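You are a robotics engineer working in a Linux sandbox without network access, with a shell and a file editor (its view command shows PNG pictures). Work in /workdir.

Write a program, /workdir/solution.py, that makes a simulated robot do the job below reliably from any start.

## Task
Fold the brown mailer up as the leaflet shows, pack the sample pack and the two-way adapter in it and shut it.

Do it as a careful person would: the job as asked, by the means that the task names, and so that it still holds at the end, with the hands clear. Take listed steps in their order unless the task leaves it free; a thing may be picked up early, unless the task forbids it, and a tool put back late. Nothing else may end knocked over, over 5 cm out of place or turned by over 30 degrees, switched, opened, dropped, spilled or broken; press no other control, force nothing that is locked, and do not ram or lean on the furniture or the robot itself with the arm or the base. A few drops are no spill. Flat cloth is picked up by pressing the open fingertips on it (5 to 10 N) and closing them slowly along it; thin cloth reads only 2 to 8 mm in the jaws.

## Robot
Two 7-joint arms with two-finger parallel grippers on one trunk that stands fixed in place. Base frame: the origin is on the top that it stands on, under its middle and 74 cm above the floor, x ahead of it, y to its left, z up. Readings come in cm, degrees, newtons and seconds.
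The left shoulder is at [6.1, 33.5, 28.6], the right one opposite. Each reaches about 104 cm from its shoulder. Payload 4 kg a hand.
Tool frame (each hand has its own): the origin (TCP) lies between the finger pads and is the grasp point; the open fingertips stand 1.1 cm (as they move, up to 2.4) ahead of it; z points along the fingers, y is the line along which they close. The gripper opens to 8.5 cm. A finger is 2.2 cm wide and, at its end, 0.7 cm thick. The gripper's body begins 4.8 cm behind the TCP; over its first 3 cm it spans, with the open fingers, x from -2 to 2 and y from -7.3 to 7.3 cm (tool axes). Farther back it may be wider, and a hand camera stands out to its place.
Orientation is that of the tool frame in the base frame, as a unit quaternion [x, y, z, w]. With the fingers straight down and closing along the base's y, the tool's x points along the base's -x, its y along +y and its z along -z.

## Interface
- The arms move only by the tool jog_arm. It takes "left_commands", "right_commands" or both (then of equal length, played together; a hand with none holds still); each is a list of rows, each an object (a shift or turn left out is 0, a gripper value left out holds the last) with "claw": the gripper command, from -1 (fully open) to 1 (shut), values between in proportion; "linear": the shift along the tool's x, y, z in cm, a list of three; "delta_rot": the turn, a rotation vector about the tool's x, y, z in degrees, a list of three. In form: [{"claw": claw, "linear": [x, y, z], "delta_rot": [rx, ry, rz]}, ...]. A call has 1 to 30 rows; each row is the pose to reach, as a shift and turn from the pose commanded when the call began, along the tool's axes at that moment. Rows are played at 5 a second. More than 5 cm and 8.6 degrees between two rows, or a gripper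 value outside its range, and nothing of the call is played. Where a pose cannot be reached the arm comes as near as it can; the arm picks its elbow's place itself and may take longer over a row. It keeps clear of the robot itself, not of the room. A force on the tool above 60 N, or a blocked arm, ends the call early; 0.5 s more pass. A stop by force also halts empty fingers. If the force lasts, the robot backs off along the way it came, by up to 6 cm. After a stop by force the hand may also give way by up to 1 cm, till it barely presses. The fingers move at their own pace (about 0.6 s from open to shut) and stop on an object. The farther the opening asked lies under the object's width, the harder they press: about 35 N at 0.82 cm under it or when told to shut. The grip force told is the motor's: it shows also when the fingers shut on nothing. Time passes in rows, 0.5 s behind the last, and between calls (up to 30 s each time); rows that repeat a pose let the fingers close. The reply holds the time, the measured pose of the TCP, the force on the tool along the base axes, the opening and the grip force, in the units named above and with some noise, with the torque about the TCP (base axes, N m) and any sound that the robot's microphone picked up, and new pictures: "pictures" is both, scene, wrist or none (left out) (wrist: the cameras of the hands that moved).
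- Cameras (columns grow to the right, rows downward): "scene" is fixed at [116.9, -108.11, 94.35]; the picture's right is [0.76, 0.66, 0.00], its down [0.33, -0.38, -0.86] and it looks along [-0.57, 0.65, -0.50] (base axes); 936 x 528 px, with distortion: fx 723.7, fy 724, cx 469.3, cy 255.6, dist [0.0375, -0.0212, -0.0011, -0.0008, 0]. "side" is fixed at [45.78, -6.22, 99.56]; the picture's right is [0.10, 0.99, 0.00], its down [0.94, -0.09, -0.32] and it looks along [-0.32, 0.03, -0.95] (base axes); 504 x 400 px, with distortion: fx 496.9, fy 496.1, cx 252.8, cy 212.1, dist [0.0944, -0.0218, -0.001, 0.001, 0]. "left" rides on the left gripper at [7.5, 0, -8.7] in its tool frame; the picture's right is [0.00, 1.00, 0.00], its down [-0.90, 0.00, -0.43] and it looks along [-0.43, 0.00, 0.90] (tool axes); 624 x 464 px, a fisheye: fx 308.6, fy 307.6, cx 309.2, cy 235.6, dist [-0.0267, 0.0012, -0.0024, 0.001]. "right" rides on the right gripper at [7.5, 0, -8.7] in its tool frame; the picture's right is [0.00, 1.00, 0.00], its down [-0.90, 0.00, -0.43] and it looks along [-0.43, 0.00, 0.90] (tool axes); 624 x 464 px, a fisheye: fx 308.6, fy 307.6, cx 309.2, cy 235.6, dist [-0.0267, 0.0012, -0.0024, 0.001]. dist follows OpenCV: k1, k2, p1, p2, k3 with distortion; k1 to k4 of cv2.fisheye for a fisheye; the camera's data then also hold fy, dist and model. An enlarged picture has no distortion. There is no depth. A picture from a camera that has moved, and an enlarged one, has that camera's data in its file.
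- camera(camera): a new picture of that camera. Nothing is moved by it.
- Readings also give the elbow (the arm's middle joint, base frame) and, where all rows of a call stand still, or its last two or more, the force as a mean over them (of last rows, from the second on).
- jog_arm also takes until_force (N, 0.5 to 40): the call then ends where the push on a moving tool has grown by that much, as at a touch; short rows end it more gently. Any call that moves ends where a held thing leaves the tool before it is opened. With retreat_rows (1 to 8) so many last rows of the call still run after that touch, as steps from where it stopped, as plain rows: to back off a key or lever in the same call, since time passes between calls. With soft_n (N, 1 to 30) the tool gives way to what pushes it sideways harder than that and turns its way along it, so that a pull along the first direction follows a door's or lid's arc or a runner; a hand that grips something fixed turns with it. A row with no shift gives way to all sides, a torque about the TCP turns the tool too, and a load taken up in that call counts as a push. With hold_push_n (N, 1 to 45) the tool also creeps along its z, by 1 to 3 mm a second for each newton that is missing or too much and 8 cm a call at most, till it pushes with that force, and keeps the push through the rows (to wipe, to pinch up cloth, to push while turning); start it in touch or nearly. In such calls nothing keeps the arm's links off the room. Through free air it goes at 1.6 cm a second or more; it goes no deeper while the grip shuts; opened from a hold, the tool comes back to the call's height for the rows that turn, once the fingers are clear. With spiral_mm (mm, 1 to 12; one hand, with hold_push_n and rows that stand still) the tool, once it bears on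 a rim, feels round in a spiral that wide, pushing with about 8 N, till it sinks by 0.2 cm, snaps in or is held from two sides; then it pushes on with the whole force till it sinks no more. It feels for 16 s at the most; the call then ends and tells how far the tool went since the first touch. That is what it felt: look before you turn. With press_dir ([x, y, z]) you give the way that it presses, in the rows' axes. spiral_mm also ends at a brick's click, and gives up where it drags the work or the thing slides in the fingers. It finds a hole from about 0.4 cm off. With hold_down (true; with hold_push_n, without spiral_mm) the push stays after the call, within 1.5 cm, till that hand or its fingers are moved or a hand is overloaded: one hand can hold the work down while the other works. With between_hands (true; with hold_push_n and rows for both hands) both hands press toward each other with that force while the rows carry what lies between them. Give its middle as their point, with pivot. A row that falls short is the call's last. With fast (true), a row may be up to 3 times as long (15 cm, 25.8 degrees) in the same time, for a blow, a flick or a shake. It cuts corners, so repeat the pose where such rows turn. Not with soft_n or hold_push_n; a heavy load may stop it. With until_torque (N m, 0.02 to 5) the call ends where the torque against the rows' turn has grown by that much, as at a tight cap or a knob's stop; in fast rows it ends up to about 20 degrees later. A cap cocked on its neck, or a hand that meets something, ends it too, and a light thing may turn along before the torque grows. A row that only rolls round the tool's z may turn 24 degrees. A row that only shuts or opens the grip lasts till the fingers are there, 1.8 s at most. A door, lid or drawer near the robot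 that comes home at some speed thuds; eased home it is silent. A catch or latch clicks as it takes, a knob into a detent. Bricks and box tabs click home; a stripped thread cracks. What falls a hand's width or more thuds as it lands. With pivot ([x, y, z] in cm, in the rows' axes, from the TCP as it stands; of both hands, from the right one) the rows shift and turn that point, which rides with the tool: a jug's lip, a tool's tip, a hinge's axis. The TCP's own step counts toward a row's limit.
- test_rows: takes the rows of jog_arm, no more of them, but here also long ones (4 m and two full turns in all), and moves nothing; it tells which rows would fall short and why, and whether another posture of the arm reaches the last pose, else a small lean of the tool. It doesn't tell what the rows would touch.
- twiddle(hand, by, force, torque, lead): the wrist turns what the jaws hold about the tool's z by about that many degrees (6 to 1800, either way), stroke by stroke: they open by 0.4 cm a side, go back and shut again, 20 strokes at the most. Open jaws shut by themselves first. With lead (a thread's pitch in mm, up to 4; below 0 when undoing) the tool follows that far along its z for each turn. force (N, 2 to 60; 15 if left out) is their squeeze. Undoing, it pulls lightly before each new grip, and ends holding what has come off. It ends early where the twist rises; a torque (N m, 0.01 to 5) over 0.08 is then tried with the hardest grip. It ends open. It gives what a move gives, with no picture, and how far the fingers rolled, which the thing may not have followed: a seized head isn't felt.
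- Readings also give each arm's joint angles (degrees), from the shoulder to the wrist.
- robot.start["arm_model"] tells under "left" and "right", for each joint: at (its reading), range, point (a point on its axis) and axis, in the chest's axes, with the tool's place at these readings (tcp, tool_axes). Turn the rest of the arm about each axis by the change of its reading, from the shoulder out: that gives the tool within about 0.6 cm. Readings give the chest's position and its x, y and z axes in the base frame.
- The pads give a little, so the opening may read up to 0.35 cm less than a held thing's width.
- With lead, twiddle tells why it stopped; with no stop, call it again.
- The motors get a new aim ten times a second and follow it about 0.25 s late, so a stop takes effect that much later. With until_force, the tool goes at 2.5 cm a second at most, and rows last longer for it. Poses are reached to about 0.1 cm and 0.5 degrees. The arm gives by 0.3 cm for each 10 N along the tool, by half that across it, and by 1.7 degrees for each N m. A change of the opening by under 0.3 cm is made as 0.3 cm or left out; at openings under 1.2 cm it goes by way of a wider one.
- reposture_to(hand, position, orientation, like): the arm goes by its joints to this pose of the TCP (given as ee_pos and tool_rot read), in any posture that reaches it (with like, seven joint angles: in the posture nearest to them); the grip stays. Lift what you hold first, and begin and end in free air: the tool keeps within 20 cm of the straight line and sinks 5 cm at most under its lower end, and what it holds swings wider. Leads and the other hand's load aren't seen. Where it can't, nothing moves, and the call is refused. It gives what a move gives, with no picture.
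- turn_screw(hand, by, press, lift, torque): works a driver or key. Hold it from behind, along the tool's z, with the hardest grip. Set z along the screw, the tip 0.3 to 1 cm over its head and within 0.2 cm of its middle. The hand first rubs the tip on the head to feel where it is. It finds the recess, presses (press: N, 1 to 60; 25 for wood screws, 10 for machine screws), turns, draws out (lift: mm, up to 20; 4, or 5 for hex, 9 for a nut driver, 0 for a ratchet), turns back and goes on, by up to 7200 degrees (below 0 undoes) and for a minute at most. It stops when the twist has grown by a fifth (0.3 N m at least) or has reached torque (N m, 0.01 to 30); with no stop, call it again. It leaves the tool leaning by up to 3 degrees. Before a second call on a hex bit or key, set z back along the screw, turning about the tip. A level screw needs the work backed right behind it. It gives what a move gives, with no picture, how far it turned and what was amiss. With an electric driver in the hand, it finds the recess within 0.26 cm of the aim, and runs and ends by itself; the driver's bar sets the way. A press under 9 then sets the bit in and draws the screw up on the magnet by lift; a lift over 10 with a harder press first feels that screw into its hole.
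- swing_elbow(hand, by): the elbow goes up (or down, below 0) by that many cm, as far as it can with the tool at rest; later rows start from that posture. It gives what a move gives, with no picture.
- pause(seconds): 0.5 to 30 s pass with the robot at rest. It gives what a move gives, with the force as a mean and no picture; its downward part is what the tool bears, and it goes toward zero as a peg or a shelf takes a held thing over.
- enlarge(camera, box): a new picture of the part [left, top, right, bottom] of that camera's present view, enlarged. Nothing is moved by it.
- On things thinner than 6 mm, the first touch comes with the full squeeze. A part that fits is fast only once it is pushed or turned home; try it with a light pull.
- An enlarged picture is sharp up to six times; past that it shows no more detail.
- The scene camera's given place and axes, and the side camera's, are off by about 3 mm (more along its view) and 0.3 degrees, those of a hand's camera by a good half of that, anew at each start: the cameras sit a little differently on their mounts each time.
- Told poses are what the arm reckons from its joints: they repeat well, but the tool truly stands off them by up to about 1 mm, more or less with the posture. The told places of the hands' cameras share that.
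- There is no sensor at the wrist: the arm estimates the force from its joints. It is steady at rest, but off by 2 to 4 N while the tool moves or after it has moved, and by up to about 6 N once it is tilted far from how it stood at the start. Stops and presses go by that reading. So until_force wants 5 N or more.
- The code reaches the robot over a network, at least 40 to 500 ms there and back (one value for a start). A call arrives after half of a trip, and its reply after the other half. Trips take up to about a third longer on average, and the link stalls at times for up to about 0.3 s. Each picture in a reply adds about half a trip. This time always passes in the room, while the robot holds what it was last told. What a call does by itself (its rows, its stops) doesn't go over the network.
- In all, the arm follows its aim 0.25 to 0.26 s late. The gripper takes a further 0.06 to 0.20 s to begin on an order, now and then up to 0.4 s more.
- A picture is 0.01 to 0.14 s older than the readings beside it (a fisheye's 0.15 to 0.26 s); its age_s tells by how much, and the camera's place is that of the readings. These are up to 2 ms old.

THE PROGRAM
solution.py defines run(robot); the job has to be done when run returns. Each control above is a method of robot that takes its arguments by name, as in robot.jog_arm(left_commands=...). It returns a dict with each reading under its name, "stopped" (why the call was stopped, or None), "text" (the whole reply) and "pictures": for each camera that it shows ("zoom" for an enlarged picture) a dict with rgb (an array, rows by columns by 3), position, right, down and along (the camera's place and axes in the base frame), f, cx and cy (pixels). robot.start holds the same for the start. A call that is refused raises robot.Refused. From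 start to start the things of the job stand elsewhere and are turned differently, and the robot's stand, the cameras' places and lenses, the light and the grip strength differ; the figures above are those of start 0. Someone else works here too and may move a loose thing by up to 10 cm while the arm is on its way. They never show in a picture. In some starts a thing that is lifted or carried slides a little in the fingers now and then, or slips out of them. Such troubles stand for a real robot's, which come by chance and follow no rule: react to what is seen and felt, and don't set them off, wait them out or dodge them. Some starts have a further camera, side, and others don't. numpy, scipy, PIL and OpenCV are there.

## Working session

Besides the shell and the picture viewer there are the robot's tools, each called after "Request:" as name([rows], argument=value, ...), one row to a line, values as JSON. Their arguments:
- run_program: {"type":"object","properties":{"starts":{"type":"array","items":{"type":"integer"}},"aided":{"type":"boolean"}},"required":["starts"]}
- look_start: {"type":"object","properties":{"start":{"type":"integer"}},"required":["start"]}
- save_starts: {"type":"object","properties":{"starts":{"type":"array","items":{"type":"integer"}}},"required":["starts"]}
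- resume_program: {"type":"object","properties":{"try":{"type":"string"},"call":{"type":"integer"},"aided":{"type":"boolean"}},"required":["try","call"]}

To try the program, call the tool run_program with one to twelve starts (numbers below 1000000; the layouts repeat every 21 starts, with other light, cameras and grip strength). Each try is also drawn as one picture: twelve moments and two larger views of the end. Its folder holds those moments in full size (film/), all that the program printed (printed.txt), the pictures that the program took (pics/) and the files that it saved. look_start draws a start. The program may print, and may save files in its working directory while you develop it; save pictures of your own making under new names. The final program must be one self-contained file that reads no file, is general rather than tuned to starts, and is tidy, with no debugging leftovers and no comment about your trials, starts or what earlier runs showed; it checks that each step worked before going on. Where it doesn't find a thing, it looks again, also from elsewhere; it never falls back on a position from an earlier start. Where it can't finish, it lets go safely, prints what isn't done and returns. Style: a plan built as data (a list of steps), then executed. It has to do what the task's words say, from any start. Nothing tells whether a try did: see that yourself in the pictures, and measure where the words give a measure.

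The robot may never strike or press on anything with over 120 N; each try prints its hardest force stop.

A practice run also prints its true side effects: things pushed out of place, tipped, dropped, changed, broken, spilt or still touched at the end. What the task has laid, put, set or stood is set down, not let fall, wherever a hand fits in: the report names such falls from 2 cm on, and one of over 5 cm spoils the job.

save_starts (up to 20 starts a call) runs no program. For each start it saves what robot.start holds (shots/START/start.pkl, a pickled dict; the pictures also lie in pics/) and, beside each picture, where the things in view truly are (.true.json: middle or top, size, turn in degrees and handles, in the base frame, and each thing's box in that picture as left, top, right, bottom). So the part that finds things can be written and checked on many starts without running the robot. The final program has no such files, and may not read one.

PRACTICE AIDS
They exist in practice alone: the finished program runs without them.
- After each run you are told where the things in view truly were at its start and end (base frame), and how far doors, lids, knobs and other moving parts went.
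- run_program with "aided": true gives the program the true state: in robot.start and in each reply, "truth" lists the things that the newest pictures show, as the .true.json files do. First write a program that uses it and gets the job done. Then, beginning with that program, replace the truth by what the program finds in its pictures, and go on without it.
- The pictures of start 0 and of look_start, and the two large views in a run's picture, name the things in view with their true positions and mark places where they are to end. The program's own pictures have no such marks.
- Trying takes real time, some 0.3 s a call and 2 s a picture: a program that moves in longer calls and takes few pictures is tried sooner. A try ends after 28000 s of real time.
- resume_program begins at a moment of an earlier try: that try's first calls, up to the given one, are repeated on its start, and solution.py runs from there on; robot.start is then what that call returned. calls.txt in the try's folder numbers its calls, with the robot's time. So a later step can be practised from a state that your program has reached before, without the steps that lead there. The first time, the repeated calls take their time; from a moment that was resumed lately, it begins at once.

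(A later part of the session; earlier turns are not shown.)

Request:
run_program(starts=[3003,3004,3005,3011,3013,3014,3015,3016,3019,3001,3000,3009])

```text
start 3003: the program ran to its end; ended at 575 s after 495 calls; force stops 0; side effects: none; picture: runs/073_start3003/film.png
truly, at the start (base frame, cm): brown mailer middle [19.3, -5.1, 0.2], turned 114.0 degrees; sample pack middle [17.2, -33.7, 1.0], turned 30.0 degrees; brown mailer inside top [18.9, -5.2, 0.3], turned 114.0 degrees; two-way adapter middle [22.1, 26.2, 1.0], turned -167.0 degrees; brown mailer front wall middle [27.6, -1.5, 0.2], turned to 0.0 degrees (shut 90.0, open 0.0); brown mailer right front ear middle [22.8, 9.1, 0.2], turned to -0.0 degrees (shut 90.0, open 0.0); brown mailer left inner wall middle [27.1, -22.9, 0.2], turned to 0.0 degrees (shut 90.0, open 0.0); brown mailer left wall top middle [25.7, -19.7, 0.2], turned to 0.0 degrees (shut 90.0, open 0.0); brown mailer left front ear middle [32.1, -12.1, 0.2], turned to -0.0 degrees (shut 90.0, open 0.0); brown mailer left outer wall middle [24.3, -16.5, 0.2], turned to -0.0 degrees (shut 90.0, open 0.0); brown mailer right outer wall middle [14.3, 6.4, 0.2], turned to -0.0 degrees (shut 90.0, open 0.0); brown mailer right wall top middle [12.9, 9.6, 0.2], turned to 0.0 degrees (shut 90.0, open 0.0); brown mailer right inner wall middle [11.5, 12.7, 0.2], turned to 0.0 degrees (shut 90.0, open 0.0); brown mailer left back ear middle [15.8, -19.3, 0.2], turned to 0.0 degrees (shut 90.0, open 0.0)
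truly, at the end (base frame, cm): brown mailer middle [29.0, -0.2, 0.2], turned 91.0 degrees; sample pack middle [29.2, -3.3, 1.3], turned 3.0 degrees; brown mailer inside top [28.6, -0.2, 0.3], turned 91.0 degrees; two-way adapter middle [28.0, 3.6, 1.3], turned -180.0 degrees; brown mailer left wall top middle [29.1, -9.2, 6.4], turned to 93.7 degrees (shut 90.0, open 0.0); brown mailer right wall top middle [28.9, 8.9, 6.4], turned to 93.3 degrees (shut 90.0, open 0.0); brown mailer left outer wall middle [29.1, -9.5, 3.3], turned to 89.6 degrees (shut 90.0, open 0.0); brown mailer left lid wing middle [28.9, -8.4, 4.0], turned to 87.9 degrees (shut 90.0, open 0.0); brown mailer right outer wall middle [28.9, 9.2, 3.3], turned to 89.6 degrees (shut 90.0, open 0.0); brown mailer right lid wing middle [28.7, 8.1, 4.0], turned to 89.0 degrees (shut 90.0, open 0.0); brown mailer right front ear middle [32.2, 8.9, 3.2], turned to 89.5 degrees (shut 90.0, open 0.0); brown mailer left front ear middle [32.5, -9.1, 3.2], turned to 89.5 degrees (shut 90.0, open 0.0); brown mailer left inner wall middle [29.1, -8.9, 3.3], turned to 86.7 degrees (shut 90.0, open 0.0); brown mailer right inner wall middle [28.9, 8.5, 3.3], turned to 86.1 degrees (shut 90.0, open 0.0); brown mailer left back ear middle [25.8, -9.2, 3.2], turned to 89.5 degrees (shut 90.0, open 0.0); brown mailer right back ear middle [25.6, 8.8, 3.2], turned to 89.5 degrees (shut 90.0, open 0.0)
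truly, parts that move: brown mailer front wall turns from 90 (shut) to 0 (open) degrees: 0 at the start, 0 to 153.2 on the way, 89 at the end; brown mailer right front ear turns from 90 (shut) to 0 (open) degrees: -0 at the start, -52.1 to 147.6 on the way, 89.5 at the end; brown mailer left inner wall turns from 90 (shut) to 0 (open) degrees: 0 at the start, 0 to 112.3 on the way, 86.7 at the end; brown mailer left wall top turns from 90 (shut) to 0 (open) degrees: 0 at the start, 0 to 98.1 on the way, 93.7 at the end; brown mailer left front ear turns from 90 (shut) to 0 (open) degrees: -0 at the start, -52.1 to 146.8 on the way, 89.5 at the end; brown mailer left outer wall turns from 90 (shut) to 0 (open) degrees: -0 at the start, -0 to 90.5 on the way, 89.6 at the end; brown mailer right outer wall turns from 90 (shut) to 0 (open) degrees: -0 at the start, -0 to 90.4 on the way, 89.6 at the end; brown mailer right wall top turns from 90 (shut) to 0 (open) degrees: 0 at the start, 0 to 98.6 on the way, 93.3 at the end
Trouble with 'pack the adapter': the adapter has moved.
The mailer is folded, packed and shut.

start 3004: the program ran to its end; ended at 638 s after 536 calls; force stops 0; side effects: none; picture: runs/073_start3004/film.png
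truly, at the start (base frame, cm): brown mailer middle [23.4, 5.0, 0.2], turned 103.0 degrees; sample pack middle [2.5, -20.2, 1.0], turned -86.0 degrees; brown mailer inside top [23.0, 4.9, 0.3], turned 103.0 degrees; two-way adapter middle [16.7, 35.3, 1.0], turned 62.0 degrees; brown mailer left front ear middle [34.8, -4.3, 0.2], turned to -0.0 degrees (shut 90.0, open 0.0); brown mailer front wall middle [32.2, 7.0, 0.2], turned to 0.0 degrees (shut 90.0, open 0.0); brown mailer left wall top middle [27.1, -10.6, 0.2], turned to 0.0 degrees (shut 90.0, open 0.0); brown mailer left outer wall middle [26.3, -7.2, 0.2], turned to -0.0 degrees (shut 90.0, open 0.0); brown mailer left inner wall middle [27.9, -13.9, 0.2], turned to 0.0 degrees (shut 90.0, open 0.0); brown mailer left back ear middle [17.4, -8.4, 0.2], turned to 0.0 degrees (shut 90.0, open 0.0); brown mailer right front ear middle [29.4, 18.3, 0.2], turned to -0.0 degrees (shut 90.0, open 0.0); brown mailer back wall middle [14.6, 2.9, 0.2], turned to -0.0 degrees (shut 90.0, open 0.0); brown mailer right outer wall middle [20.6, 17.1, 0.2], turned to -0.0 degrees (shut 90.0, open 0.0); brown mailer right inner wall middle [19.0, 23.9, 0.2], turned to 0.0 degrees (shut 90.0, open 0.0); brown mailer right wall top middle [19.8, 20.5, 0.2], turned to 0.0 degrees (shut 90.0, open 0.0); brown mailer left lid wing middle [8.3, -9.4, 0.2], turned to 0.0 degrees (shut 90.0, open 0.0)
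truly, at the end (base frame, cm): brown mailer middle [28.8, -0.2, 0.2], turned 91.0 degrees; sample pack middle [29.0, -3.3, 1.3], turned 3.0 degrees; brown mailer inside top [28.4, -0.2, 0.3], turned 91.0 degrees; two-way adapter middle [28.9, 3.4, 1.3], turned -1.0 degrees; brown mailer left wall top middle [29.0, -9.2, 6.4], turned to 93.5 degrees (shut 90.0, open 0.0); brown mailer right wall top middle [28.6, 8.8, 6.4], turned to 93.1 degrees (shut 90.0, open 0.0); brown mailer left lid wing middle [28.8, -8.5, 4.1], turned to 87.9 degrees (shut 90.0, open 0.0); brown mailer left outer wall middle [29.0, -9.5, 3.3], turned to 89.6 degrees (shut 90.0, open 0.0); brown mailer right lid wing middle [28.5, 8.1, 4.1], turned to 89.0 degrees (shut 90.0, open 0.0); brown mailer right outer wall middle [28.6, 9.2, 3.3], turned to 89.6 degrees (shut 90.0, open 0.0); brown mailer right front ear middle [31.9, 8.9, 3.2], turned to 89.5 degrees (shut 90.0, open 0.0); brown mailer left front ear middle [32.3, -9.1, 3.2], turned to 89.5 degrees (shut 90.0, open 0.0); brown mailer left inner wall middle [29.0, -8.9, 3.3], turned to 86.9 degrees (shut 90.0, open 0.0); brown mailer right inner wall middle [28.6, 8.5, 3.3], turned to 86.3 degrees (shut 90.0, open 0.0); brown mailer left back ear middle [25.7, -9.3, 3.2], turned to 89.5 degrees (shut 90.0, open 0.0); brown mailer right back ear middle [25.3, 8.8, 3.2], turned to 89.5 degrees (shut 90.0, open 0.0)
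truly, parts that move: brown mailer left front ear turns from 90 (shut) to 0 (open) degrees: -0 at the start, -53.4 to 147.4 on the way, 89.5 at the end; brown mailer front wall turns from 90 (shut) to 0 (open) degrees: 0 at the start, 0 to 153.6 on the way, 89.6 at the end; brown mailer left wall top turns from 90 (shut) to 0 (open) degrees: 0 at the start, 0 to 98.2 on the way, 93.5 at the end; brown mailer left outer wall turns from 90 (shut) to 0 (open) degrees: -0 at the start, -0 to 90.4 on the way, 89.6 at the end; brown mailer left inner wall turns from 90 (shut) to 0 (open) degrees: 0 at the start, 0 to 112.6 on the way, 86.9 at the end; brown mailer left back ear turns from 90 (shut) to 0 (open) degrees: 0 at the start, 0 to 145.8 on the way, 89.5 at the end; brown mailer right front ear turns from 90 (shut) to 0 (open) degrees: -0 at the start, -53.4 to 149.8 on the way, 89.5 at the end; brown mailer back wall turns from 90 (shut) to 0 (open) degrees: -0 at the start, -0.5 to 91.3 on the way, 89.7 at the end
Trouble with 'shut the lid': the tuck flap is outside.
The mailer is folded, packed and shut.

start 3005: the program ran to its end; ended at 528 s after 492 calls; force stops 0; side effects: none; picture: runs/073_start3005/film.png
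truly, at the start (base frame, cm): brown mailer middle [24.1, 10.7, 0.2], turned 93.0 degrees; sample pack middle [25.6, -25.3, 1.0], turned 106.0 degrees; brown mailer inside top [23.7, 10.6, 0.3], turned 93.0 degrees; two-way adapter middle [27.2, 41.7, 1.0], turned 15.0 degrees; brown mailer left front ear middle [33.7, -0.4, 0.2], turned to -0.0 degrees (shut 90.0, open 0.0); brown mailer left outer wall middle [24.9, -1.8, 0.2], turned to -0.0 degrees (shut 90.0, open 0.0); brown mailer front wall middle [33.1, 11.2, 0.2], turned to 0.0 degrees (shut 90.0, open 0.0); brown mailer left wall top middle [25.1, -5.3, 0.2], turned to 0.0 degrees (shut 90.0, open 0.0); brown mailer left inner wall middle [25.3, -8.7, 0.2], turned to 0.0 degrees (shut 90.0, open 0.0); brown mailer left back ear middle [15.9, -1.5, 0.2], turned to 0.0 degrees (shut 90.0, open 0.0); brown mailer right front ear middle [32.3, 22.8, 0.2], turned to -0.0 degrees (shut 90.0, open 0.0); brown mailer back wall middle [15.1, 10.1, 0.2], turned to -0.0 degrees (shut 90.0, open 0.0); brown mailer right outer wall middle [23.4, 23.1, 0.2], turned to -0.0 degrees (shut 90.0, open 0.0); brown mailer right inner wall middle [22.9, 30.0, 0.2], turned to 0.0 degrees (shut 90.0, open 0.0); brown mailer right wall top middle [23.2, 26.6, 0.2], turned to 0.0 degrees (shut 90.0, open 0.0); brown mailer left lid wing middle [6.8, -0.9, 0.2], turned to 0.0 degrees (shut 90.0, open 0.0)
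truly, at the end (base frame, cm): brown mailer middle [29.9, -0.4, 0.2], turned 90.0 degrees; sample pack middle [30.0, -3.4, 1.3], turned -177.0 degrees; brown mailer inside top [29.5, -0.4, 0.3], turned 90.0 degrees; two-way adapter middle [30.1, 15.4, 1.0], turned 5.0 degrees; brown mailer left lid wing middle [23.9, -11.0, 12.3], turned to 0.1 degrees (shut 90.0, open 0.0); brown mailer right lid wing middle [23.9, 10.1, 12.3], turned to 0.0 degrees (shut 90.0, open 0.0); brown mailer left wall top middle [29.9, -9.4, 6.4], turned to 92.6 degrees (shut 90.0, open 0.0); brown mailer right wall top middle [29.9, 8.6, 6.4], turned to 91.6 degrees (shut 90.0, open 0.0); brown mailer left outer wall middle [29.9, -9.8, 3.3], turned to 89.6 degrees (shut 90.0, open 0.0); brown mailer left front ear middle [33.2, -9.4, 3.2], turned to 89.5 degrees (shut 90.0, open 0.0); brown mailer right outer wall middle [29.9, 8.9, 3.3], turned to 89.6 degrees (shut 90.0, open 0.0); brown mailer left inner wall middle [29.9, -9.1, 3.3], turned to 86.7 degrees (shut 90.0, open 0.0); brown mailer right front ear middle [33.2, 8.6, 3.2], turned to 89.5 degrees (shut 90.0, open 0.0); brown mailer right inner wall middle [29.9, 8.2, 3.3], turned to 87.7 degrees (shut 90.0, open 0.0); brown mailer left back ear middle [26.6, -9.4, 3.2], turned to 89.5 degrees (shut 90.0, open 0.0); brown mailer right back ear middle [26.6, 8.6, 3.2], turned to 89.5 degrees (shut 90.0, open 0.0)
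truly, parts that move: brown mailer left front ear turns from 90 (shut) to 0 (open) degrees: -0 at the start, -52.2 to 148.6 on the way, 89.5 at the end; brown mailer left outer wall turns from 90 (shut) to 0 (open) degrees: -0 at the start, -0 to 90.4 on the way, 89.6 at the end; brown mailer front wall turns from 90 (shut) to 0 (open) degrees: 0 at the start, 0 to 153.2 on the way, 89.3 at the end; brown mailer left wall top turns from 90 (shut) to 0 (open) degrees: 0 at the start, 0 to 98.2 on the way, 92.6 at the end; brown mailer left inner wall turns from 90 (shut) to 0 (open) degrees: 0 at the start, 0 to 110 on the way, 86.7 at the end; brown mailer left back ear turns from 90 (shut) to 0 (open) degrees: 0 at the start, 0 to 147.2 on the way, 89.5 at the end; brown mailer right front ear turns from 90 (shut) to 0 (open) degrees: -0 at the start, -52.2 to 147.8 on the way, 89.5 at the end; brown mailer back wall turns from 90 (shut) to 0 (open) degrees: -0 at the start, -0 to 89.3 on the way, 89.3 at the end
Trouble with 'pack the adapter': a finger has landed on the adapter.
Trouble with 'pack the adapter': stopped in row 7 (left hand): the held thing left the tool; the commanded pose is now the measured one.
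Trouble with 'pack the adapter': stopped in row 14 (left hand): the held thing left the tool; the commanded pose is now the measured one.
Trouble with 'pack the adapter': a finger has landed on the adapter.
Trouble with 'pack the adapter': a finger has landed on the adapter.
Trouble with 'pack the adapter': a finger has landed on the adapter.
Not done: pack the adapter; fold the lid's wings in; crease the tuck flap; shut the lid.

start 3011: the program ran to its end; ended at 548 s after 470 calls; force stops 0; side effects: none; picture: runs/073_start3011/film.png
truly, at the start (base frame, cm): brown mailer middle [23.0, -5.2, 0.2], turned 66.0 degrees; sample pack middle [26.2, -29.9, 1.0], turned 112.0 degrees; brown mailer inside top [22.6, -5.0, 0.3], turned 66.0 degrees; two-way adapter middle [16.3, 23.8, 1.0], turned -3.0 degrees; brown mailer right front ear middle [35.9, 1.7, 0.2], turned to -0.0 degrees (shut 90.0, open 0.0); brown mailer right inner wall middle [31.0, 12.5, 0.2], turned to 0.0 degrees (shut 90.0, open 0.0); brown mailer right wall top middle [29.6, 9.4, 0.2], turned to 0.0 degrees (shut 90.0, open 0.0); brown mailer left front ear middle [26.3, -19.5, 0.2], turned to -0.0 degrees (shut 90.0, open 0.0); brown mailer right outer wall middle [28.1, 6.2, 0.2], turned to -0.0 degrees (shut 90.0, open 0.0); brown mailer front wall middle [31.2, -8.9, 0.2], turned to 0.0 degrees (shut 90.0, open 0.0); brown mailer right back ear middle [19.6, 9.1, 0.2], turned to 0.0 degrees (shut 90.0, open 0.0); brown mailer left outer wall middle [17.9, -16.6, 0.2], turned to -0.0 degrees (shut 90.0, open 0.0); brown mailer left wall top middle [16.4, -19.8, 0.2], turned to 0.0 degrees (shut 90.0, open 0.0); brown mailer left inner wall middle [15.0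, -22.9, 0.2], turned to 0.0 degrees (shut 90.0, open 0.0); brown mailer back wall middle [14.7, -1.5, 0.2], turned to -0.0 degrees (shut 90.0, open 0.0)
truly, at the end (base frame, cm): brown mailer middle [29.1, -0.1, 0.2], turned 90.0 degrees; sample pack middle [29.3, -3.4, 1.3], turned -178.0 degrees; brown mailer inside top [28.7, -0.1, 0.3], turned 90.0 degrees; two-way adapter middle [30.1, 3.5, 1.3], turned -1.0 degrees; brown mailer left wall top middle [29.1, -9.1, 6.4], turned to 93.9 degrees (shut 90.0, open 0.0); brown mailer right wall top middle [29.2, 8.9, 6.4], turned to 93.3 degrees (shut 90.0, open 0.0); brown mailer left lid wing middle [28.9, -8.4, 4.0], turned to 87.9 degrees (shut 90.0, open 0.0); brown mailer left outer wall middle [29.1, -9.5, 3.3], turned to 89.6 degrees (shut 90.0, open 0.0); brown mailer right outer wall middle [29.2, 9.2, 3.3], turned to 89.6 degrees (shut 90.0, open 0.0); brown mailer right lid wing middle [29.0, 8.1, 4.0], turned to 89.0 degrees (shut 90.0, open 0.0); brown mailer left front ear middle [32.3, -9.2, 3.2], turned to 89.5 degrees (shut 90.0, open 0.0); brown mailer right front ear middle [32.4, 8.9, 3.2], turned to 89.5 degrees (shut 90.0, open 0.0); brown mailer left inner wall middle [29.1, -8.8, 3.3], turned to 86.5 degrees (shut 90.0, open 0.0); brown mailer right inner wall middle [29.2, 8.5, 3.3], turned to 86.1 degrees (shut 90.0, open 0.0); brown mailer left back ear middle [25.8, -9.1, 3.2], turned to 89.5 degrees (shut 90.0, open 0.0); brown mailer right back ear middle [25.9, 8.9, 3.2], turned to 89.5 degrees (shut 90.0, open 0.0)
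truly, parts that move: brown mailer right front ear turns from 90 (shut) to 0 (open) degrees: -0 at the start, -61.4 to 149 on the way, 89.5 at the end; brown mailer right inner wall turns from 90 (shut) to 0 (open) degrees: 0 at the start, 0 to 110.2 on the way, 86.1 at the end; brown mailer right wall top turns from 90 (shut) to 0 (open) degrees: 0 at the start, 0 to 98.4 on the way, 93.3 at the end; brown mailer left front ear turns from 90 (shut) to 0 (open) degrees: -0 at the start, -61.4 to 147.3 on the way, 89.5 at the end; brown mailer right outer wall turns from 90 (shut) to 0 (open) degrees: -0 at the start, -0 to 90.4 on the way, 89.6 at the end; brown mailer front wall turns from 90 (shut) to 0 (open) degrees: 0 at the start, 0 to 155.9 on the way, 90 at the end; brown mailer right back ear turns from 90 (shut) to 0 (open) degrees: 0 at the start, 0 to 145.7 on the way, 89.5 at the end; brown mailer left outer wall turns from 90 (shut) to 0 (open) degrees: -0 at the start, -0 to 90.4 on the way, 89.6 at the end
The mailer is folded, packed and shut.

start 3013: the program ran to its end; ended at 546 s after 479 calls; force stops 0; side effects: none; picture: runs/073_start3013/film.png
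truly, at the start (base frame, cm): brown mailer middle [20.3, 2.2, 0.2], turned 79.0 degrees; sample pack middle [23.6, -37.1, 1.0], turned -173.0 degrees; brown mailer inside top [19.9, 2.2, 0.3], turned 79.0 degrees; two-way adapter middle [21.4, 38.8, 1.0], turned -174.0 degrees; brown mailer right front ear middle [31.2, 11.9, 0.2], turned to -0.0 degrees (shut 90.0, open 0.0); brown mailer left front ear middle [26.9, -10.9, 0.2], turned to -0.0 degrees (shut 90.0, open 0.0); brown mailer right inner wall middle [23.8, 21.2, 0.2], turned to 0.0 degrees (shut 90.0, open 0.0); brown mailer right wall top middle [23.2, 17.9, 0.2], turned to 0.0 degrees (shut 90.0, open 0.0); brown mailer front wall middle [29.1, 0.5, 0.2], turned to 0.0 degrees (shut 90.0, open 0.0); brown mailer right outer wall middle [22.6, 14.5, 0.2], turned to -0.0 degrees (shut 90.0, open 0.0); brown mailer left outer wall middle [18.0, -10.1, 0.2], turned to -0.0 degrees (shut 90.0, open 0.0); brown mailer left wall top middle [17.3, -13.5, 0.2], turned to 0.0 degrees (shut 90.0, open 0.0); brown mailer right back ear middle [13.6, 15.2, 0.2], turned to 0.0 degrees (shut 90.0, open 0.0); brown mailer left inner wall middle [16.7, -16.9, 0.2], turned to 0.0 degrees (shut 90.0, open 0.0)
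truly, at the end (base frame, cm): brown mailer middle [29.0, -0.1, 0.2], turned 91.0 degrees; sample pack middle [29.5, -3.2, 1.3], turned -178.0 degrees; brown mailer inside top [28.6, -0.1, 0.3], turned 91.0 degrees; two-way adapter middle [28.2, 3.6, 1.3], turned 180.0 degrees; brown mailer left wall top middle [29.1, -9.1, 6.4], turned to 93.5 degrees (shut 90.0, open 0.0); brown mailer right wall top middle [29.0, 8.9, 6.4], turned to 93.1 degrees (shut 90.0, open 0.0); brown mailer left lid wing middle [28.9, -8.4, 4.0], turned to 87.9 degrees (shut 90.0, open 0.0); brown mailer left outer wall middle [29.1, -9.5, 3.3], turned to 89.6 degrees (shut 90.0, open 0.0); brown mailer right outer wall middle [29.0, 9.3, 3.3], turned to 89.6 degrees (shut 90.0, open 0.0); brown mailer right lid wing middle [28.8, 8.1, 4.0], turned to 89.0 degrees (shut 90.0, open 0.0); brown mailer left front ear middle [32.4, -9.1, 3.2], turned to 89.5 degrees (shut 90.0, open 0.0); brown mailer right front ear middle [32.2, 8.9, 3.2], turned to 89.5 degrees (shut 90.0, open 0.0); brown mailer left inner wall middle [29.1, -8.8, 3.3], turned to 86.9 degrees (shut 90.0, open 0.0); brown mailer right inner wall middle [29.0, 8.5, 3.3], turned to 86.3 degrees (shut 90.0, open 0.0); brown mailer left back ear middle [25.8, -9.1, 3.2], turned to 89.5 degrees (shut 90.0, open 0.0); brown mailer right back ear middle [25.7, 8.9, 3.2], turned to 89.5 degrees (shut 90.0, open 0.0)
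truly, parts that move: brown mailer right front ear turns from 90 (shut) to 0 (open) degrees: -0 at the start, -48.2 to 146.7 on the way, 89.5 at the end; brown mailer left front ear turns from 90 (shut) to 0 (open) degrees: -0 at the start, -48.2 to 147.1 on the way, 89.5 at the end; brown mailer right inner wall turns from 90 (shut) to 0 (open) degrees: 0 at the start, 0 to 110.6 on the way, 86.3 at the end; brown mailer right wall top turns from 90 (shut) to 0 (open) degrees: 0 at the start, 0 to 98.4 on the way, 93.1 at the end; brown mailer front wall turns from 90 (shut) to 0 (open) degrees: 0 at the start, 0 to 152.1 on the way, 89.8 at the end; brown mailer right outer wall turns from 90 (shut) to 0 (open) degrees: -0 at the start, -0 to 90.4 on the way, 89.6 at the end; brown mailer left outer wall turns from 90 (shut) to 0 (open) degrees: -0 at the start, -0 to 90.5 on the way, 89.6 at the end; brown mailer left wall top turns from 90 (shut) to 0 (open) degrees: 0 at the start, 0 to 97.6 on the way, 93.5 at the end
The mailer is folded, packed and shut.

start 3014: the program ran to its end; ended at 633 s after 518 calls; force stops 0; side effects: none; picture: runs/073_start3014/film.png
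truly, at the start (base frame, cm): brown mailer middle [19.4, 7.9, 0.2], turned 85.0 degrees; sample pack middle [19.5, -40.5, 1.0], turned 122.0 degrees; brown mailer inside top [19.0, 7.9, 0.3], turned 85.0 degrees; two-way adapter middle [22.9, 39.0, 1.0], turned 111.0 degrees; brown mailer left front ear middle [27.3, -4.4, 0.2], turned to -0.0 degrees (shut 90.0, open 0.0); brown mailer front wall middle [28.4, 7.1, 0.2], turned to 0.0 degrees (shut 90.0, open 0.0); brown mailer left outer wall middle [18.3, -4.6, 0.2], turned to -0.0 degrees (shut 90.0, open 0.0); brown mailer right front ear middle [29.2, 18.7, 0.2], turned to -0.0 degrees (shut 90.0, open 0.0); brown mailer left wall top middle [18.0, -8.0, 0.2], turned to 0.0 degrees (shut 90.0, open 0.0); brown mailer left inner wall middle [17.7, -11.4, 0.2], turned to 0.0 degrees (shut 90.0, open 0.0); brown mailer right inner wall middle [21.0, 27.2, 0.2], turned to 0.0 degrees (shut 90.0, open 0.0); brown mailer right wall top middle [20.7, 23.8, 0.2], turned to 0.0 degrees (shut 90.0, open 0.0); brown mailer right outer wall middle [20.4, 20.4, 0.2], turned to -0.0 degrees (shut 90.0, open 0.0); brown mailer left back ear middle [9.5, -2.9, 0.2], turned to 0.0 degrees (shut 90.0, open 0.0)
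truly, at the end (base frame, cm): brown mailer middle [28.9, 0.3, 0.2], turned 90.0 degrees; sample pack middle [29.4, -2.9, 1.3], turned -178.0 degrees; brown mailer inside top [28.5, 0.3, 0.3], turned 90.0 degrees; two-way adapter middle [29.2, 3.8, 1.3], turned 177.0 degrees; brown mailer left wall top middle [28.9, -8.8, 6.4], turned to 93.7 degrees (shut 90.0, open 0.0); brown mailer right wall top middle [29.0, 9.3, 6.4], turned to 93.0 degrees (shut 90.0, open 0.0); brown mailer left lid wing middle [28.7, -8.0, 4.1], turned to 87.9 degrees (shut 90.0, open 0.0); brown mailer left outer wall middle [28.8, -9.1, 3.3], turned to 89.6 degrees (shut 90.0, open 0.0); brown mailer right outer wall middle [29.0, 9.6, 3.3], turned to 89.6 degrees (shut 90.0, open 0.0); brown mailer right lid wing middle [28.8, 8.5, 4.1], turned to 89.0 degrees (shut 90.0, open 0.0); brown mailer left front ear middle [32.1, -8.8, 3.2], turned to 89.5 degrees (shut 90.0, open 0.0); brown mailer right front ear middle [32.2, 9.2, 3.2], turned to 89.5 degrees (shut 90.0, open 0.0); brown mailer left inner wall middle [28.9, -8.4, 3.3], turned to 86.7 degrees (shut 90.0, open 0.0); brown mailer right inner wall middle [29.0, 8.9, 3.3], turned to 86.3 degrees (shut 90.0, open 0.0); brown mailer right back ear middle [25.7, 9.3, 3.2], turned to 89.5 degrees (shut 90.0, open 0.0); brown mailer left back ear middle [25.6, -8.7, 3.2], turned to 89.5 degrees (shut 90.0, open 0.0)
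truly, parts that move: brown mailer left front ear turns from 90 (shut) to 0 (open) degrees: -0 at the start, -56.7 to 146.7 on the way, 89.5 at the end; brown mailer front wall turns from 90 (shut) to 0 (open) degrees: 0 at the start, 0 to 154.5 on the way, 89.9 at the end; brown mailer left outer wall turns from 90 (shut) to 0 (open) degrees: -0 at the start, -0 to 90.4 on the way, 89.6 at the end; brown mailer right front ear turns from 90 (shut) to 0 (open) degrees: -0 at the start, -56.7 to 148.5 on the way, 89.5 at the end; brown mailer left wall top turns from 90 (shut) to 0 (open) degrees: 0 at the start, 0 to 98.4 on the way, 93.7 at the end; brown mailer left inner wall turns from 90 (shut) to 0 (open) degrees: 0 at the start, 0 to 110.4 on the way, 86.7 at the end; brown mailer right inner wall turns from 90 (shut) to 0 (open) degrees: 0 at the start, 0 to 107 on the way, 86.3 at the end; brown mailer right wall top turns from 90 (shut) to 0 (open) degrees: 0 at the start, 0 to 98.3 on the way, 93 at the end
Trouble with 'shut the lid': the tuck flap is outside.
The mailer is folded, packed and shut.

start 3015: the program ran to its end; ended at 654 s after 542 calls; force stops 0; side effects: none; picture: runs/073_start3015/film.png
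truly, at the start (base frame, cm): brown mailer middle [9.7, 15.8, 0.2], turned -98.0 degrees; sample pack middle [23.1, 41.3, 1.0], turned 149.0 degrees; brown mailer inside top [10.1, 15.7, 0.3], turned -98.0 degrees; two-way adapter middle [19.3, -28.5, 1.0], turned 157.0 degrees; leaflet middle [51.9, 10.2, 13.3], turned -92.0 degrees; brown mailer tuck flap middle [35.9, 12.1, 0.2], turned to -0.0 degrees (shut 90.0, open 0.0); brown mailer right lid wing middle [26.1, 2.8, 0.2], turned to 0.0 degrees (shut 90.0, open 0.0); brown mailer lid middle [27.5, 13.3, 0.2], turned to -0.0 degrees (shut 90.0, open 0.0); brown mailer left lid wing middle [29.0, 23.7, 0.2], turned to 0.0 degrees (shut 90.0, open 0.0); brown mailer right back ear middle [16.9, 3.0, 0.2], turned to 0.0 degrees (shut 90.0, open 0.0); brown mailer back wall middle [18.7, 14.5, 0.2], turned to -0.0 degrees (shut 90.0, open 0.0); marker pen middle [47.0, 50.0, 0.9], turned -78.0 degrees; fuse carton middle [58.0, 56.0, 4.5], turned -87.0 degrees; fuse carton middle [58.5, 48.5, 4.5], turned -92.0 degrees; brown mailer left back ear middle [20.2, 26.0, 0.2], turned to 0.0 degrees (shut 90.0, open 0.0); fuse carton middle [58.0, 41.0, 4.5], turned -85.0 degrees
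truly, at the end (base frame, cm): brown mailer middle [21.0, 0.2, 0.2], turned 89.0 degrees; sample pack middle [21.2, 3.2, 1.3], turned 178.0 degrees; brown mailer inside top [20.6, 0.2, 0.3], turned 89.0 degrees; two-way adapter middle [20.7, -3.3, 1.3], turned 180.0 degrees; brown mailer right wall top middle [21.1, 9.2, 6.4], turned to 93.7 degrees (shut 90.0, open 0.0); brown mailer left wall top middle [20.9, -8.9, 6.4], turned to 93.1 degrees (shut 90.0, open 0.0); brown mailer right front ear middle [24.4, 9.1, 3.2], turned to 89.5 degrees (shut 90.0, open 0.0); brown mailer left front ear middle [24.2, -8.9, 3.2], turned to 89.5 degrees (shut 90.0, open 0.0); brown mailer right outer wall middle [21.1, 9.5, 3.3], turned to 89.6 degrees (shut 90.0, open 0.0); brown mailer right lid wing middle [20.9, 8.4, 4.1], turned to 88.0 degrees (shut 90.0, open 0.0); brown mailer left outer wall middle [20.9, -9.2, 3.3], turned to 89.6 degrees (shut 90.0, open 0.0); brown mailer left lid wing middle [20.7, -8.1, 4.1], turned to 89.0 degrees (shut 90.0, open 0.0); brown mailer right inner wall middle [21.1, 8.8, 3.3], turned to 86.6 degrees (shut 90.0, open 0.0); brown mailer left inner wall middle [20.9, -8.5, 3.3], turned to 86.2 degrees (shut 90.0, open 0.0); brown mailer right back ear middle [17.8, 9.2, 3.2], turned to 89.5 degrees (shut 90.0, open 0.0); brown mailer left back ear middle [17.6, -8.8, 3.2], turned to 89.5 degrees (shut 90.0, open 0.0)
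truly, parts that move: brown mailer tuck flap turns from 90 (shut) to 0 (open) degrees: -0 at the start, -0 to 112.8 on the way, 88.5 at the end; brown mailer right lid wing turns from 90 (shut) to 0 (open) degrees: 0 at the start, -0.4 to 97.9 on the way, 88 at the end; brown mailer lid turns from 90 (shut) to 0 (open) degrees: -0 at the start, -3.1 to 91 on the way, 91 at the end; brown mailer left lid wing turns from 90 (shut) to 0 (open) degrees: 0 at the start, -0.1 to 97.8 on the way, 89 at the end; brown mailer right back ear turns from 90 (shut) to 0 (open) degrees: 0 at the start, 0 to 146.1 on the way, 89.5 at the end; brown mailer back wall turns from 90 (shut) to 0 (open) degrees: -0 at the start, -0.4 to 91.3 on the way, 89.5 at the end; brown mailer left back ear turns from 90 (shut) to 0 (open) degrees: 0 at the start, 0 to 147.1 on the way, 89.5 at the end; brown mailer left outer wall turns from 90 (shut) to 0 (open) degrees: -0 at the start, -0 to 90.4 on the way, 89.6 at the end
The mailer is folded, packed and shut.

start 3016: the program ran to its end; ended at 672 s after 511 calls; force stops 0; side effects: none; picture: runs/073_start3016/film.png
truly, at the start (base frame, cm): brown mailer middle [23.5, -3.8, 0.2], turned 87.0 degrees; sample pack middle [0.7, -21.6, 1.0], turned -39.0 degrees; brown mailer inside top [23.1, -3.8, 0.3], turned 87.0 degrees; two-way adapter middle [13.0, 21.1, 1.0], turned 81.0 degrees; brown mailer left front ear middle [31.8, -15.9, 0.2], turned to -0.0 degrees (shut 90.0, open 0.0); brown mailer right front ear middle [32.9, 7.3, 0.2], turned to -0.0 degrees (shut 90.0, open 0.0); brown mailer right outer wall middle [24.1, 8.7, 0.2], turned to -0.0 degrees (shut 90.0, open 0.0); brown mailer right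 wall top middle [24.3, 12.2, 0.2], turned to 0.0 degrees (shut 90.0, open 0.0); brown mailer front wall middle [32.5, -4.3, 0.2], turned to 0.0 degrees (shut 90.0, open 0.0); brown mailer right inner wall middle [24.4, 15.6, 0.2], turned to 0.0 degrees (shut 90.0, open 0.0); brown mailer left inner wall middle [22.5, -23.2, 0.2], turned to 0.0 degrees (shut 90.0, open 0.0); brown mailer left wall top middle [22.7, -19.8, 0.2], turned to 0.0 degrees (shut 90.0, open 0.0); brown mailer left outer wall middle [22.8, -16.3, 0.2], turned to -0.0 degrees (shut 90.0, open 0.0); brown mailer right back ear middle [15.1, 8.2, 0.2], turned to 0.0 degrees (shut 90.0, open 0.0); brown mailer back wall middle [14.4, -3.4, 0.2], turned to -0.0 degrees (shut 90.0, open 0.0); brown mailer left back ear middle [14.0, -15.0, 0.2], turned to 0.0 degrees (shut 90.0, open 0.0)
truly, at the end (base frame, cm): brown mailer middle [28.8, -0.2, 0.2], turned 90.0 degrees; sample pack middle [29.1, -3.5, 1.3], turned -178.0 degrees; brown mailer inside top [28.4, -0.2, 0.3], turned 90.0 degrees; two-way adapter middle [28.0, 3.4, 1.3], turned 179.0 degrees; brown mailer right wall top middle [28.7, 8.8, 6.4], turned to 93.1 degrees (shut 90.0, open 0.0); brown mailer left wall top middle [28.8, -9.3, 6.4], turned to 93.8 degrees (shut 90.0, open 0.0); brown mailer right lid wing middle [28.6, 8.0, 4.1], turned to 89.0 degrees (shut 90.0, open 0.0); brown mailer right outer wall middle [28.7, 9.1, 3.3], turned to 89.6 degrees (shut 90.0, open 0.0); brown mailer left lid wing middle [28.7, -8.5, 4.1], turned to 87.9 degrees (shut 90.0, open 0.0); brown mailer left outer wall middle [28.9, -9.6, 3.3], turned to 89.6 degrees (shut 90.0, open 0.0); brown mailer right front ear middle [32.0, 8.8, 3.2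], turned to 89.5 degrees (shut 90.0, open 0.0); brown mailer left front ear middle [32.1, -9.2, 3.2], turned to 89.5 degrees (shut 90.0, open 0.0); brown mailer right inner wall middle [28.7, 8.4, 3.3], turned to 86.2 degrees (shut 90.0, open 0.0); brown mailer left inner wall middle [28.8, -8.9, 3.3], turned to 86.6 degrees (shut 90.0, open 0.0); brown mailer right back ear middle [25.4, 8.8, 3.2], turned to 89.5 degrees (shut 90.0, open 0.0); brown mailer left back ear middle [25.5, -9.3, 3.2], turned to 89.5 degrees (shut 90.0, open 0.0)
truly, parts that move: brown mailer left front ear turns from 90 (shut) to 0 (open) degrees: -0 at the start, -56.8 to 146.5 on the way, 89.5 at the end; brown mailer right front ear turns from 90 (shut) to 0 (open) degrees: -0 at the start, -56.8 to 148 on the way, 89.5 at the end; brown mailer right outer wall turns from 90 (shut) to 0 (open) degrees: -0 at the start, -0 to 90.4 on the way, 89.6 at the end; brown mailer right wall top turns from 90 (shut) to 0 (open) degrees: 0 at the start, 0 to 98.2 on the way, 93.1 at the end; brown mailer front wall turns from 90 (shut) to 0 (open) degrees: 0 at the start, 0 to 154.6 on the way, 90 at the end; brown mailer right inner wall turns from 90 (shut) to 0 (open) degrees: 0 at the start, 0 to 110.4 on the way, 86.2 at the end; brown mailer left inner wall turns from 90 (shut) to 0 (open) degrees: 0 at the start, 0 to 107.2 on the way, 86.6 at the end; brown mailer left wall top turns from 90 (shut) to 0 (open) degrees: 0 at the start, 0 to 98.2 on the way, 93.8 at the end
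The mailer is folded, packed and shut.

start 3019: the program ran to its end; ended at 585 s after 507 calls; force stops 0; side effects: none; picture: runs/073_start3019/film.png
truly, at the start (base frame, cm): brown mailer middle [17.5, -1.7, 0.2], turned 128.0 degrees; sample pack middle [18.3, -30.3, 1.0], turned 105.0 degrees; brown mailer inside top [17.2, -2.0, 0.3], turned 128.0 degrees; two-way adapter middle [24.1, 29.3, 1.0], turned -161.0 degrees; brown mailer left inner wall middle [29.6, -16.9, 0.2], turned to 0.0 degrees (shut 90.0, open 0.0); brown mailer left wall top middle [27.4, -14.2, 0.2], turned to 0.0 degrees (shut 90.0, open 0.0); brown mailer left front ear middle [31.7, -5.3, 0.2], turned to -0.0 degrees (shut 90.0, open 0.0); brown mailer left outer wall middle [25.3, -11.5, 0.2], turned to -0.0 degrees (shut 90.0, open 0.0); brown mailer front wall middle [24.6, 3.9, 0.2], turned to 0.0 degrees (shut 90.0, open 0.0); brown mailer right front ear middle [17.3, 12.9, 0.2], turned to -0.0 degrees (shut 90.0, open 0.0); brown mailer left back ear middle [17.7, -16.3, 0.2], turned to 0.0 degrees (shut 90.0, open 0.0)
truly, at the end (base frame, cm): brown mailer middle [28.9, -0.1, 0.2], turned 90.0 degrees; sample pack middle [29.3, -3.1, 1.3], turned -179.0 degrees; brown mailer inside top [28.5, -0.1, 0.3], turned 90.0 degrees; two-way adapter middle [28.5, 3.5, 1.3], turned 179.0 degrees; brown mailer right wall top middle [28.9, 9.0, 6.4], turned to 93.0 degrees (shut 90.0, open 0.0); brown mailer left wall top middle [29.0, -9.1, 6.4], turned to 93.6 degrees (shut 90.0, open 0.0); brown mailer right lid wing middle [28.8, 8.2, 4.1], turned to 89.0 degrees (shut 90.0, open 0.0); brown mailer right outer wall middle [28.9, 9.3, 3.3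], turned to 89.6 degrees (shut 90.0, open 0.0); brown mailer left lid wing middle [28.8, -8.4, 4.1], turned to 87.9 degrees (shut 90.0, open 0.0); brown mailer left outer wall middle [29.0, -9.4, 3.3], turned to 89.6 degrees (shut 90.0, open 0.0); brown mailer right front ear middle [32.2, 9.0, 3.2], turned to 89.5 degrees (shut 90.0, open 0.0); brown mailer left front ear middle [32.2, -9.1, 3.2], turned to 89.5 degrees (shut 90.0, open 0.0); brown mailer right inner wall middle [28.9, 8.6, 3.3], turned to 86.4 degrees (shut 90.0, open 0.0); brown mailer left inner wall middle [29.0, -8.8, 3.3], turned to 86.8 degrees (shut 90.0, open 0.0); brown mailer right back ear middle [25.6, 8.9, 3.2], turned to 89.5 degrees (shut 90.0, open 0.0); brown mailer left back ear middle [25.7, -9.1, 3.2], turned to 89.5 degrees (shut 90.0, open 0.0)
truly, parts that move: brown mailer left inner wall turns from 90 (shut) to 0 (open) degrees: 0 at the start, 0 to 114.2 on the way, 86.8 at the end; brown mailer left wall top turns from 90 (shut) to 0 (open) degrees: 0 at the start, 0 to 98.2 on the way, 93.6 at the end; brown mailer left front ear turns from 90 (shut) to 0 (open) degrees: -0 at the start, -49.8 to 147.5 on the way, 89.5 at the end; brown mailer left outer wall turns from 90 (shut) to 0 (open) degrees: -0 at the start, -0 to 90.4 on the way, 89.6 at the end; brown mailer front wall turns from 90 (shut) to 0 (open) degrees: 0 at the start, 0 to 152.6 on the way, 90.1 at the end; brown mailer right front ear turns from 90 (shut) to 0 (open) degrees: -0 at the start, -49.8 to 147.3 on the way, 89.5 at the end; brown mailer left back ear turns from 90 (shut) to 0 (open) degrees: 0 at the start, 0 to 145.6 on the way, 89.5 at the end; brown mailer left lid wing turns from 90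 (shut) to 0 (open) degrees: 0 at the start, -0.3 to 97.5 on the way, 87.9 at the end
The mailer is folded, packed and shut.

start 3001: the program ran to its end; ended at 709 s after 454 calls; force stops 0; side effects: none; picture: runs/073_start3001/film.png
truly, at the start (base frame, cm): brown mailer middle [21.0, 13.6, 0.2], turned 124.0 degrees; sample pack middle [21.2, -22.7, 1.0], turned -155.0 degrees; brown mailer inside top [20.7, 13.3, 0.3], turned 124.0 degrees; two-way adapter middle [31.3, 32.3, 1.0], turned 101.0 degrees; brown mailer left front ear middle [34.9, 8.9, 0.2], turned to -0.0 degrees (shut 90.0, open 0.0); brown mailer left inner wall middle [31.8, -2.6, 0.2], turned to 0.0 degrees (shut 90.0, open 0.0); brown mailer left wall top middle [29.9, 0.3, 0.2], turned to 0.0 degrees (shut 90.0, open 0.0); brown mailer left outer wall middle [28.0, 3.2, 0.2], turned to -0.0 degrees (shut 90.0, open 0.0); brown mailer left back ear middle [20.1, -1.0, 0.2], turned to 0.0 degrees (shut 90.0, open 0.0); brown mailer front wall middle [28.5, 18.6, 0.2], turned to 0.0 degrees (shut 90.0, open 0.0); brown mailer back wall middle [13.5, 8.5, 0.2], turned to -0.0 degrees (shut 90.0, open 0.0); brown mailer right front ear middle [22.0, 28.2, 0.2], turned to -0.0 degrees (shut 90.0, open 0.0); brown mailer left lid wing middle [11.9, -5.2, 0.2], turned to 0.0 degrees (shut 90.0, open 0.0); brown mailer lid middle [6.1, 3.6, 0.2], turned to -0.0 degrees (shut 90.0, open 0.0); brown mailer right outer wall middle [14.1, 24.0, 0.2], turned to -0.0 degrees (shut 90.0, open 0.0)
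truly, at the end (base frame, cm): brown mailer middle [35.3, -1.6, 0.2], turned 90.0 degrees; sample pack middle [26.8, -36.0, 1.0], turned -180.0 degrees; brown mailer inside top [34.9, -1.6, 0.3], turned 90.0 degrees; two-way adapter middle [31.3, 32.3, 1.0], turned 101.0 degrees; brown mailer left lid wing middle [29.3, -12.1, 12.3], turned to 0.2 degrees (shut 90.0, open 0.0); brown mailer right lid wing middle [29.3, 9.0, 12.3], turned to 0.0 degrees (shut 90.0, open 0.0); brown mailer left wall top middle [35.3, -10.6, 6.4], turned to 92.7 degrees (shut 90.0, open 0.0); brown mailer right wall top middle [35.3, 7.4, 6.4], turned to 94.3 degrees (shut 90.0, open 0.0); brown mailer left outer wall middle [35.3, -10.9, 3.3], turned to 89.6 degrees (shut 90.0, open 0.0); brown mailer left front ear middle [38.6, -10.6, 3.2], turned to 89.5 degrees (shut 90.0, open 0.0); brown mailer right outer wall middle [35.3, 7.8, 3.3], turned to 89.6 degrees (shut 90.0, open 0.0); brown mailer left inner wall middle [35.3, -10.2, 3.3], turned to 86.7 degrees (shut 90.0, open 0.0); brown mailer right front ear middle [38.6, 7.4, 3.2], turned to 89.5 degrees (shut 90.0, open 0.0); brown mailer right inner wall middle [35.3, 7.1, 3.3], turned to 85.0 degrees (shut 90.0, open 0.0); brown mailer left back ear middle [32.0, -10.6, 3.2], turned to 89.5 degrees (shut 90.0, open 0.0); brown mailer right back ear middle [32.0, 7.4, 3.2], turned to 89.5 degrees (shut 90.0, open 0.0)
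truly, parts that move: brown mailer left front ear turns from 90 (shut) to 0 (open) degrees: -0 at the start, -37 to 148 on the way, 89.5 at the end; brown mailer left inner wall turns from 90 (shut) to 0 (open) degrees: 0 at the start, 0 to 113.5 on the way, 86.7 at the end; brown mailer left wall top turns from 90 (shut) to 0 (open) degrees: 0 at the start, 0 to 98.9 on the way, 92.7 at the end; brown mailer left outer wall turns from 90 (shut) to 0 (open) degrees: -0 at the start, -0 to 90.5 on the way, 89.6 at the end; brown mailer left back ear turns from 90 (shut) to 0 (open) degrees: 0 at the start, 0 to 148.3 on the way, 89.5 at the end; brown mailer front wall turns from 90 (shut) to 0 (open) degrees: 0 at the start, 0 to 149.2 on the way, 89.6 at the end; brown mailer back wall turns from 90 (shut) to 0 (open) degrees: -0 at the start, -0 to 89.7 on the way, 89.7 at the end; brown mailer right front ear turns from 90 (shut) to 0 (open) degrees: -0 at the start, -37 to 152.1 on the way, 89.5 at the end
Trouble with 'roll the second side wall in': the tabs are not in their slots.
Trouble with 'roll the second side wall in': the tabs are not in their slots.
Trouble with 'roll the second side wall in': the tabs are not in their slots.
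Trouble with 'roll the second side wall in': the tabs are not in their slots.
Not done: roll the second side wall in; set the box back from the table's edge; pack the sample pack; pack the adapter; fold the lid's wings in; crease the tuck flap; shut the lid.

start 3000: the program ran to its end; ended at 799 s after 600 calls; force stops 0; side effects: none; picture: runs/073_start3000/film.png
truly, at the start (base frame, cm): brown mailer middle [13.9, 12.7, 0.2], turned 106.0 degrees; sample pack middle [9.3, -15.4, 1.0], turned 31.0 degrees; brown mailer inside top [13.5, 12.6, 0.3], turned 106.0 degrees; two-way adapter middle [-0.8, 46.9, 1.0], turned -67.0 degrees; brown mailer left front ear middle [25.7, 3.9, 0.2], turned to -0.0 degrees (shut 90.0, open 0.0); brown mailer front wall middle [22.6, 15.1, 0.2], turned to 0.0 degrees (shut 90.0, open 0.0); brown mailer left outer wall middle [17.3, 0.7, 0.2], turned to -0.0 degrees (shut 90.0, open 0.0); brown mailer left wall top middle [18.2, -2.7, 0.2], turned to 0.0 degrees (shut 90.0, open 0.0); brown mailer left inner wall middle [19.2, -6.0, 0.2], turned to 0.0 degrees (shut 90.0, open 0.0); brown mailer right front ear middle [19.4, 26.3, 0.2], turned to -0.0 degrees (shut 90.0, open 0.0); brown mailer left back ear middle [8.5, -0.9, 0.2], turned to 0.0 degrees (shut 90.0, open 0.0); brown mailer right outer wall middle [10.6, 24.7, 0.2], turned to -0.0 degrees (shut 90.0, open 0.0); brown mailer back wall middle [5.2, 10.2, 0.2], turned to -0.0 degrees (shut 90.0, open 0.0); brown mailer right wall top middle [9.6, 28.1, 0.2], turned to 0.0 degrees (shut 90.0, open 0.0)
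truly, at the end (base frame, cm): brown mailer middle [21.1, 0.1, 0.2], turned 90.0 degrees; sample pack middle [21.4, -3.1, 1.3], turned 2.0 degrees; brown mailer inside top [20.7, 0.1, 0.3], turned 90.0 degrees; two-way adapter middle [20.1, 3.7, 1.3], turned 179.0 degrees; brown mailer right wall top middle [21.1, 9.1, 6.4], turned to 93.6 degrees (shut 90.0, open 0.0); brown mailer left wall top middle [21.2, -9.0, 6.4], turned to 93.1 degrees (shut 90.0, open 0.0); brown mailer right front ear middle [24.4, 9.1, 3.2], turned to 89.5 degrees (shut 90.0, open 0.0); brown mailer left front ear middle [24.5, -8.9, 3.2], turned to 89.5 degrees (shut 90.0, open 0.0); brown mailer right outer wall middle [21.1, 9.4, 3.3], turned to 89.6 degrees (shut 90.0, open 0.0); brown mailer right lid wing middle [20.9, 8.4, 4.1], turned to 87.9 degrees (shut 90.0, open 0.0); brown mailer left outer wall middle [21.2, -9.3, 3.3], turned to 89.6 degrees (shut 90.0, open 0.0); brown mailer left lid wing middle [21.0, -8.2, 4.1], turned to 89.0 degrees (shut 90.0, open 0.0); brown mailer right inner wall middle [21.1, 8.8, 3.3], turned to 86.8 degrees (shut 90.0, open 0.0); brown mailer left inner wall middle [21.2, -8.6, 3.3], turned to 86.2 degrees (shut 90.0, open 0.0); brown mailer right back ear middle [17.8, 9.1, 3.2], turned to 89.5 degrees (shut 90.0, open 0.0); brown mailer left back ear middle [17.9, -9.0, 3.2], turned to 89.5 degrees (shut 90.0, open 0.0)
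truly, parts that move: brown mailer left front ear turns from 90 (shut) to 0 (open) degrees: -0 at the start, -27.9 to 146.3 on the way, 89.5 at the end; brown mailer front wall turns from 90 (shut) to 0 (open) degrees: 0 at the start, 0 to 147 on the way, 89.6 at the end; brown mailer left outer wall turns from 90 (shut) to 0 (open) degrees: -0 at the start, -0 to 90.4 on the way, 89.6 at the end; brown mailer left wall top turns from 90 (shut) to 0 (open) degrees: 0 at the start, 0 to 98.4 on the way, 93.1 at the end; brown mailer left inner wall turns from 90 (shut) to 0 (open) degrees: 0 at the start, 0 to 111.6 on the way, 86.2 at the end; brown mailer right front ear turns from 90 (shut) to 0 (open) degrees: -0 at the start, -27.9 to 146 on the way, 89.5 at the end; brown mailer left back ear turns from 90 (shut) to 0 (open) degrees: 0 at the start, 0 to 145.5 on the way, 89.5 at the end; brown mailer right outer wall turns from 90 (shut) to 0 (open) degrees: -0 at the start, -0 to 90.5 on the way, 89.6 at the end
The mailer is folded, packed and shut.

start 3009: the program ran to its end; ended at 576 s after 413 calls; force stops 0; side effects: none; picture: runs/073_start3009/film.png
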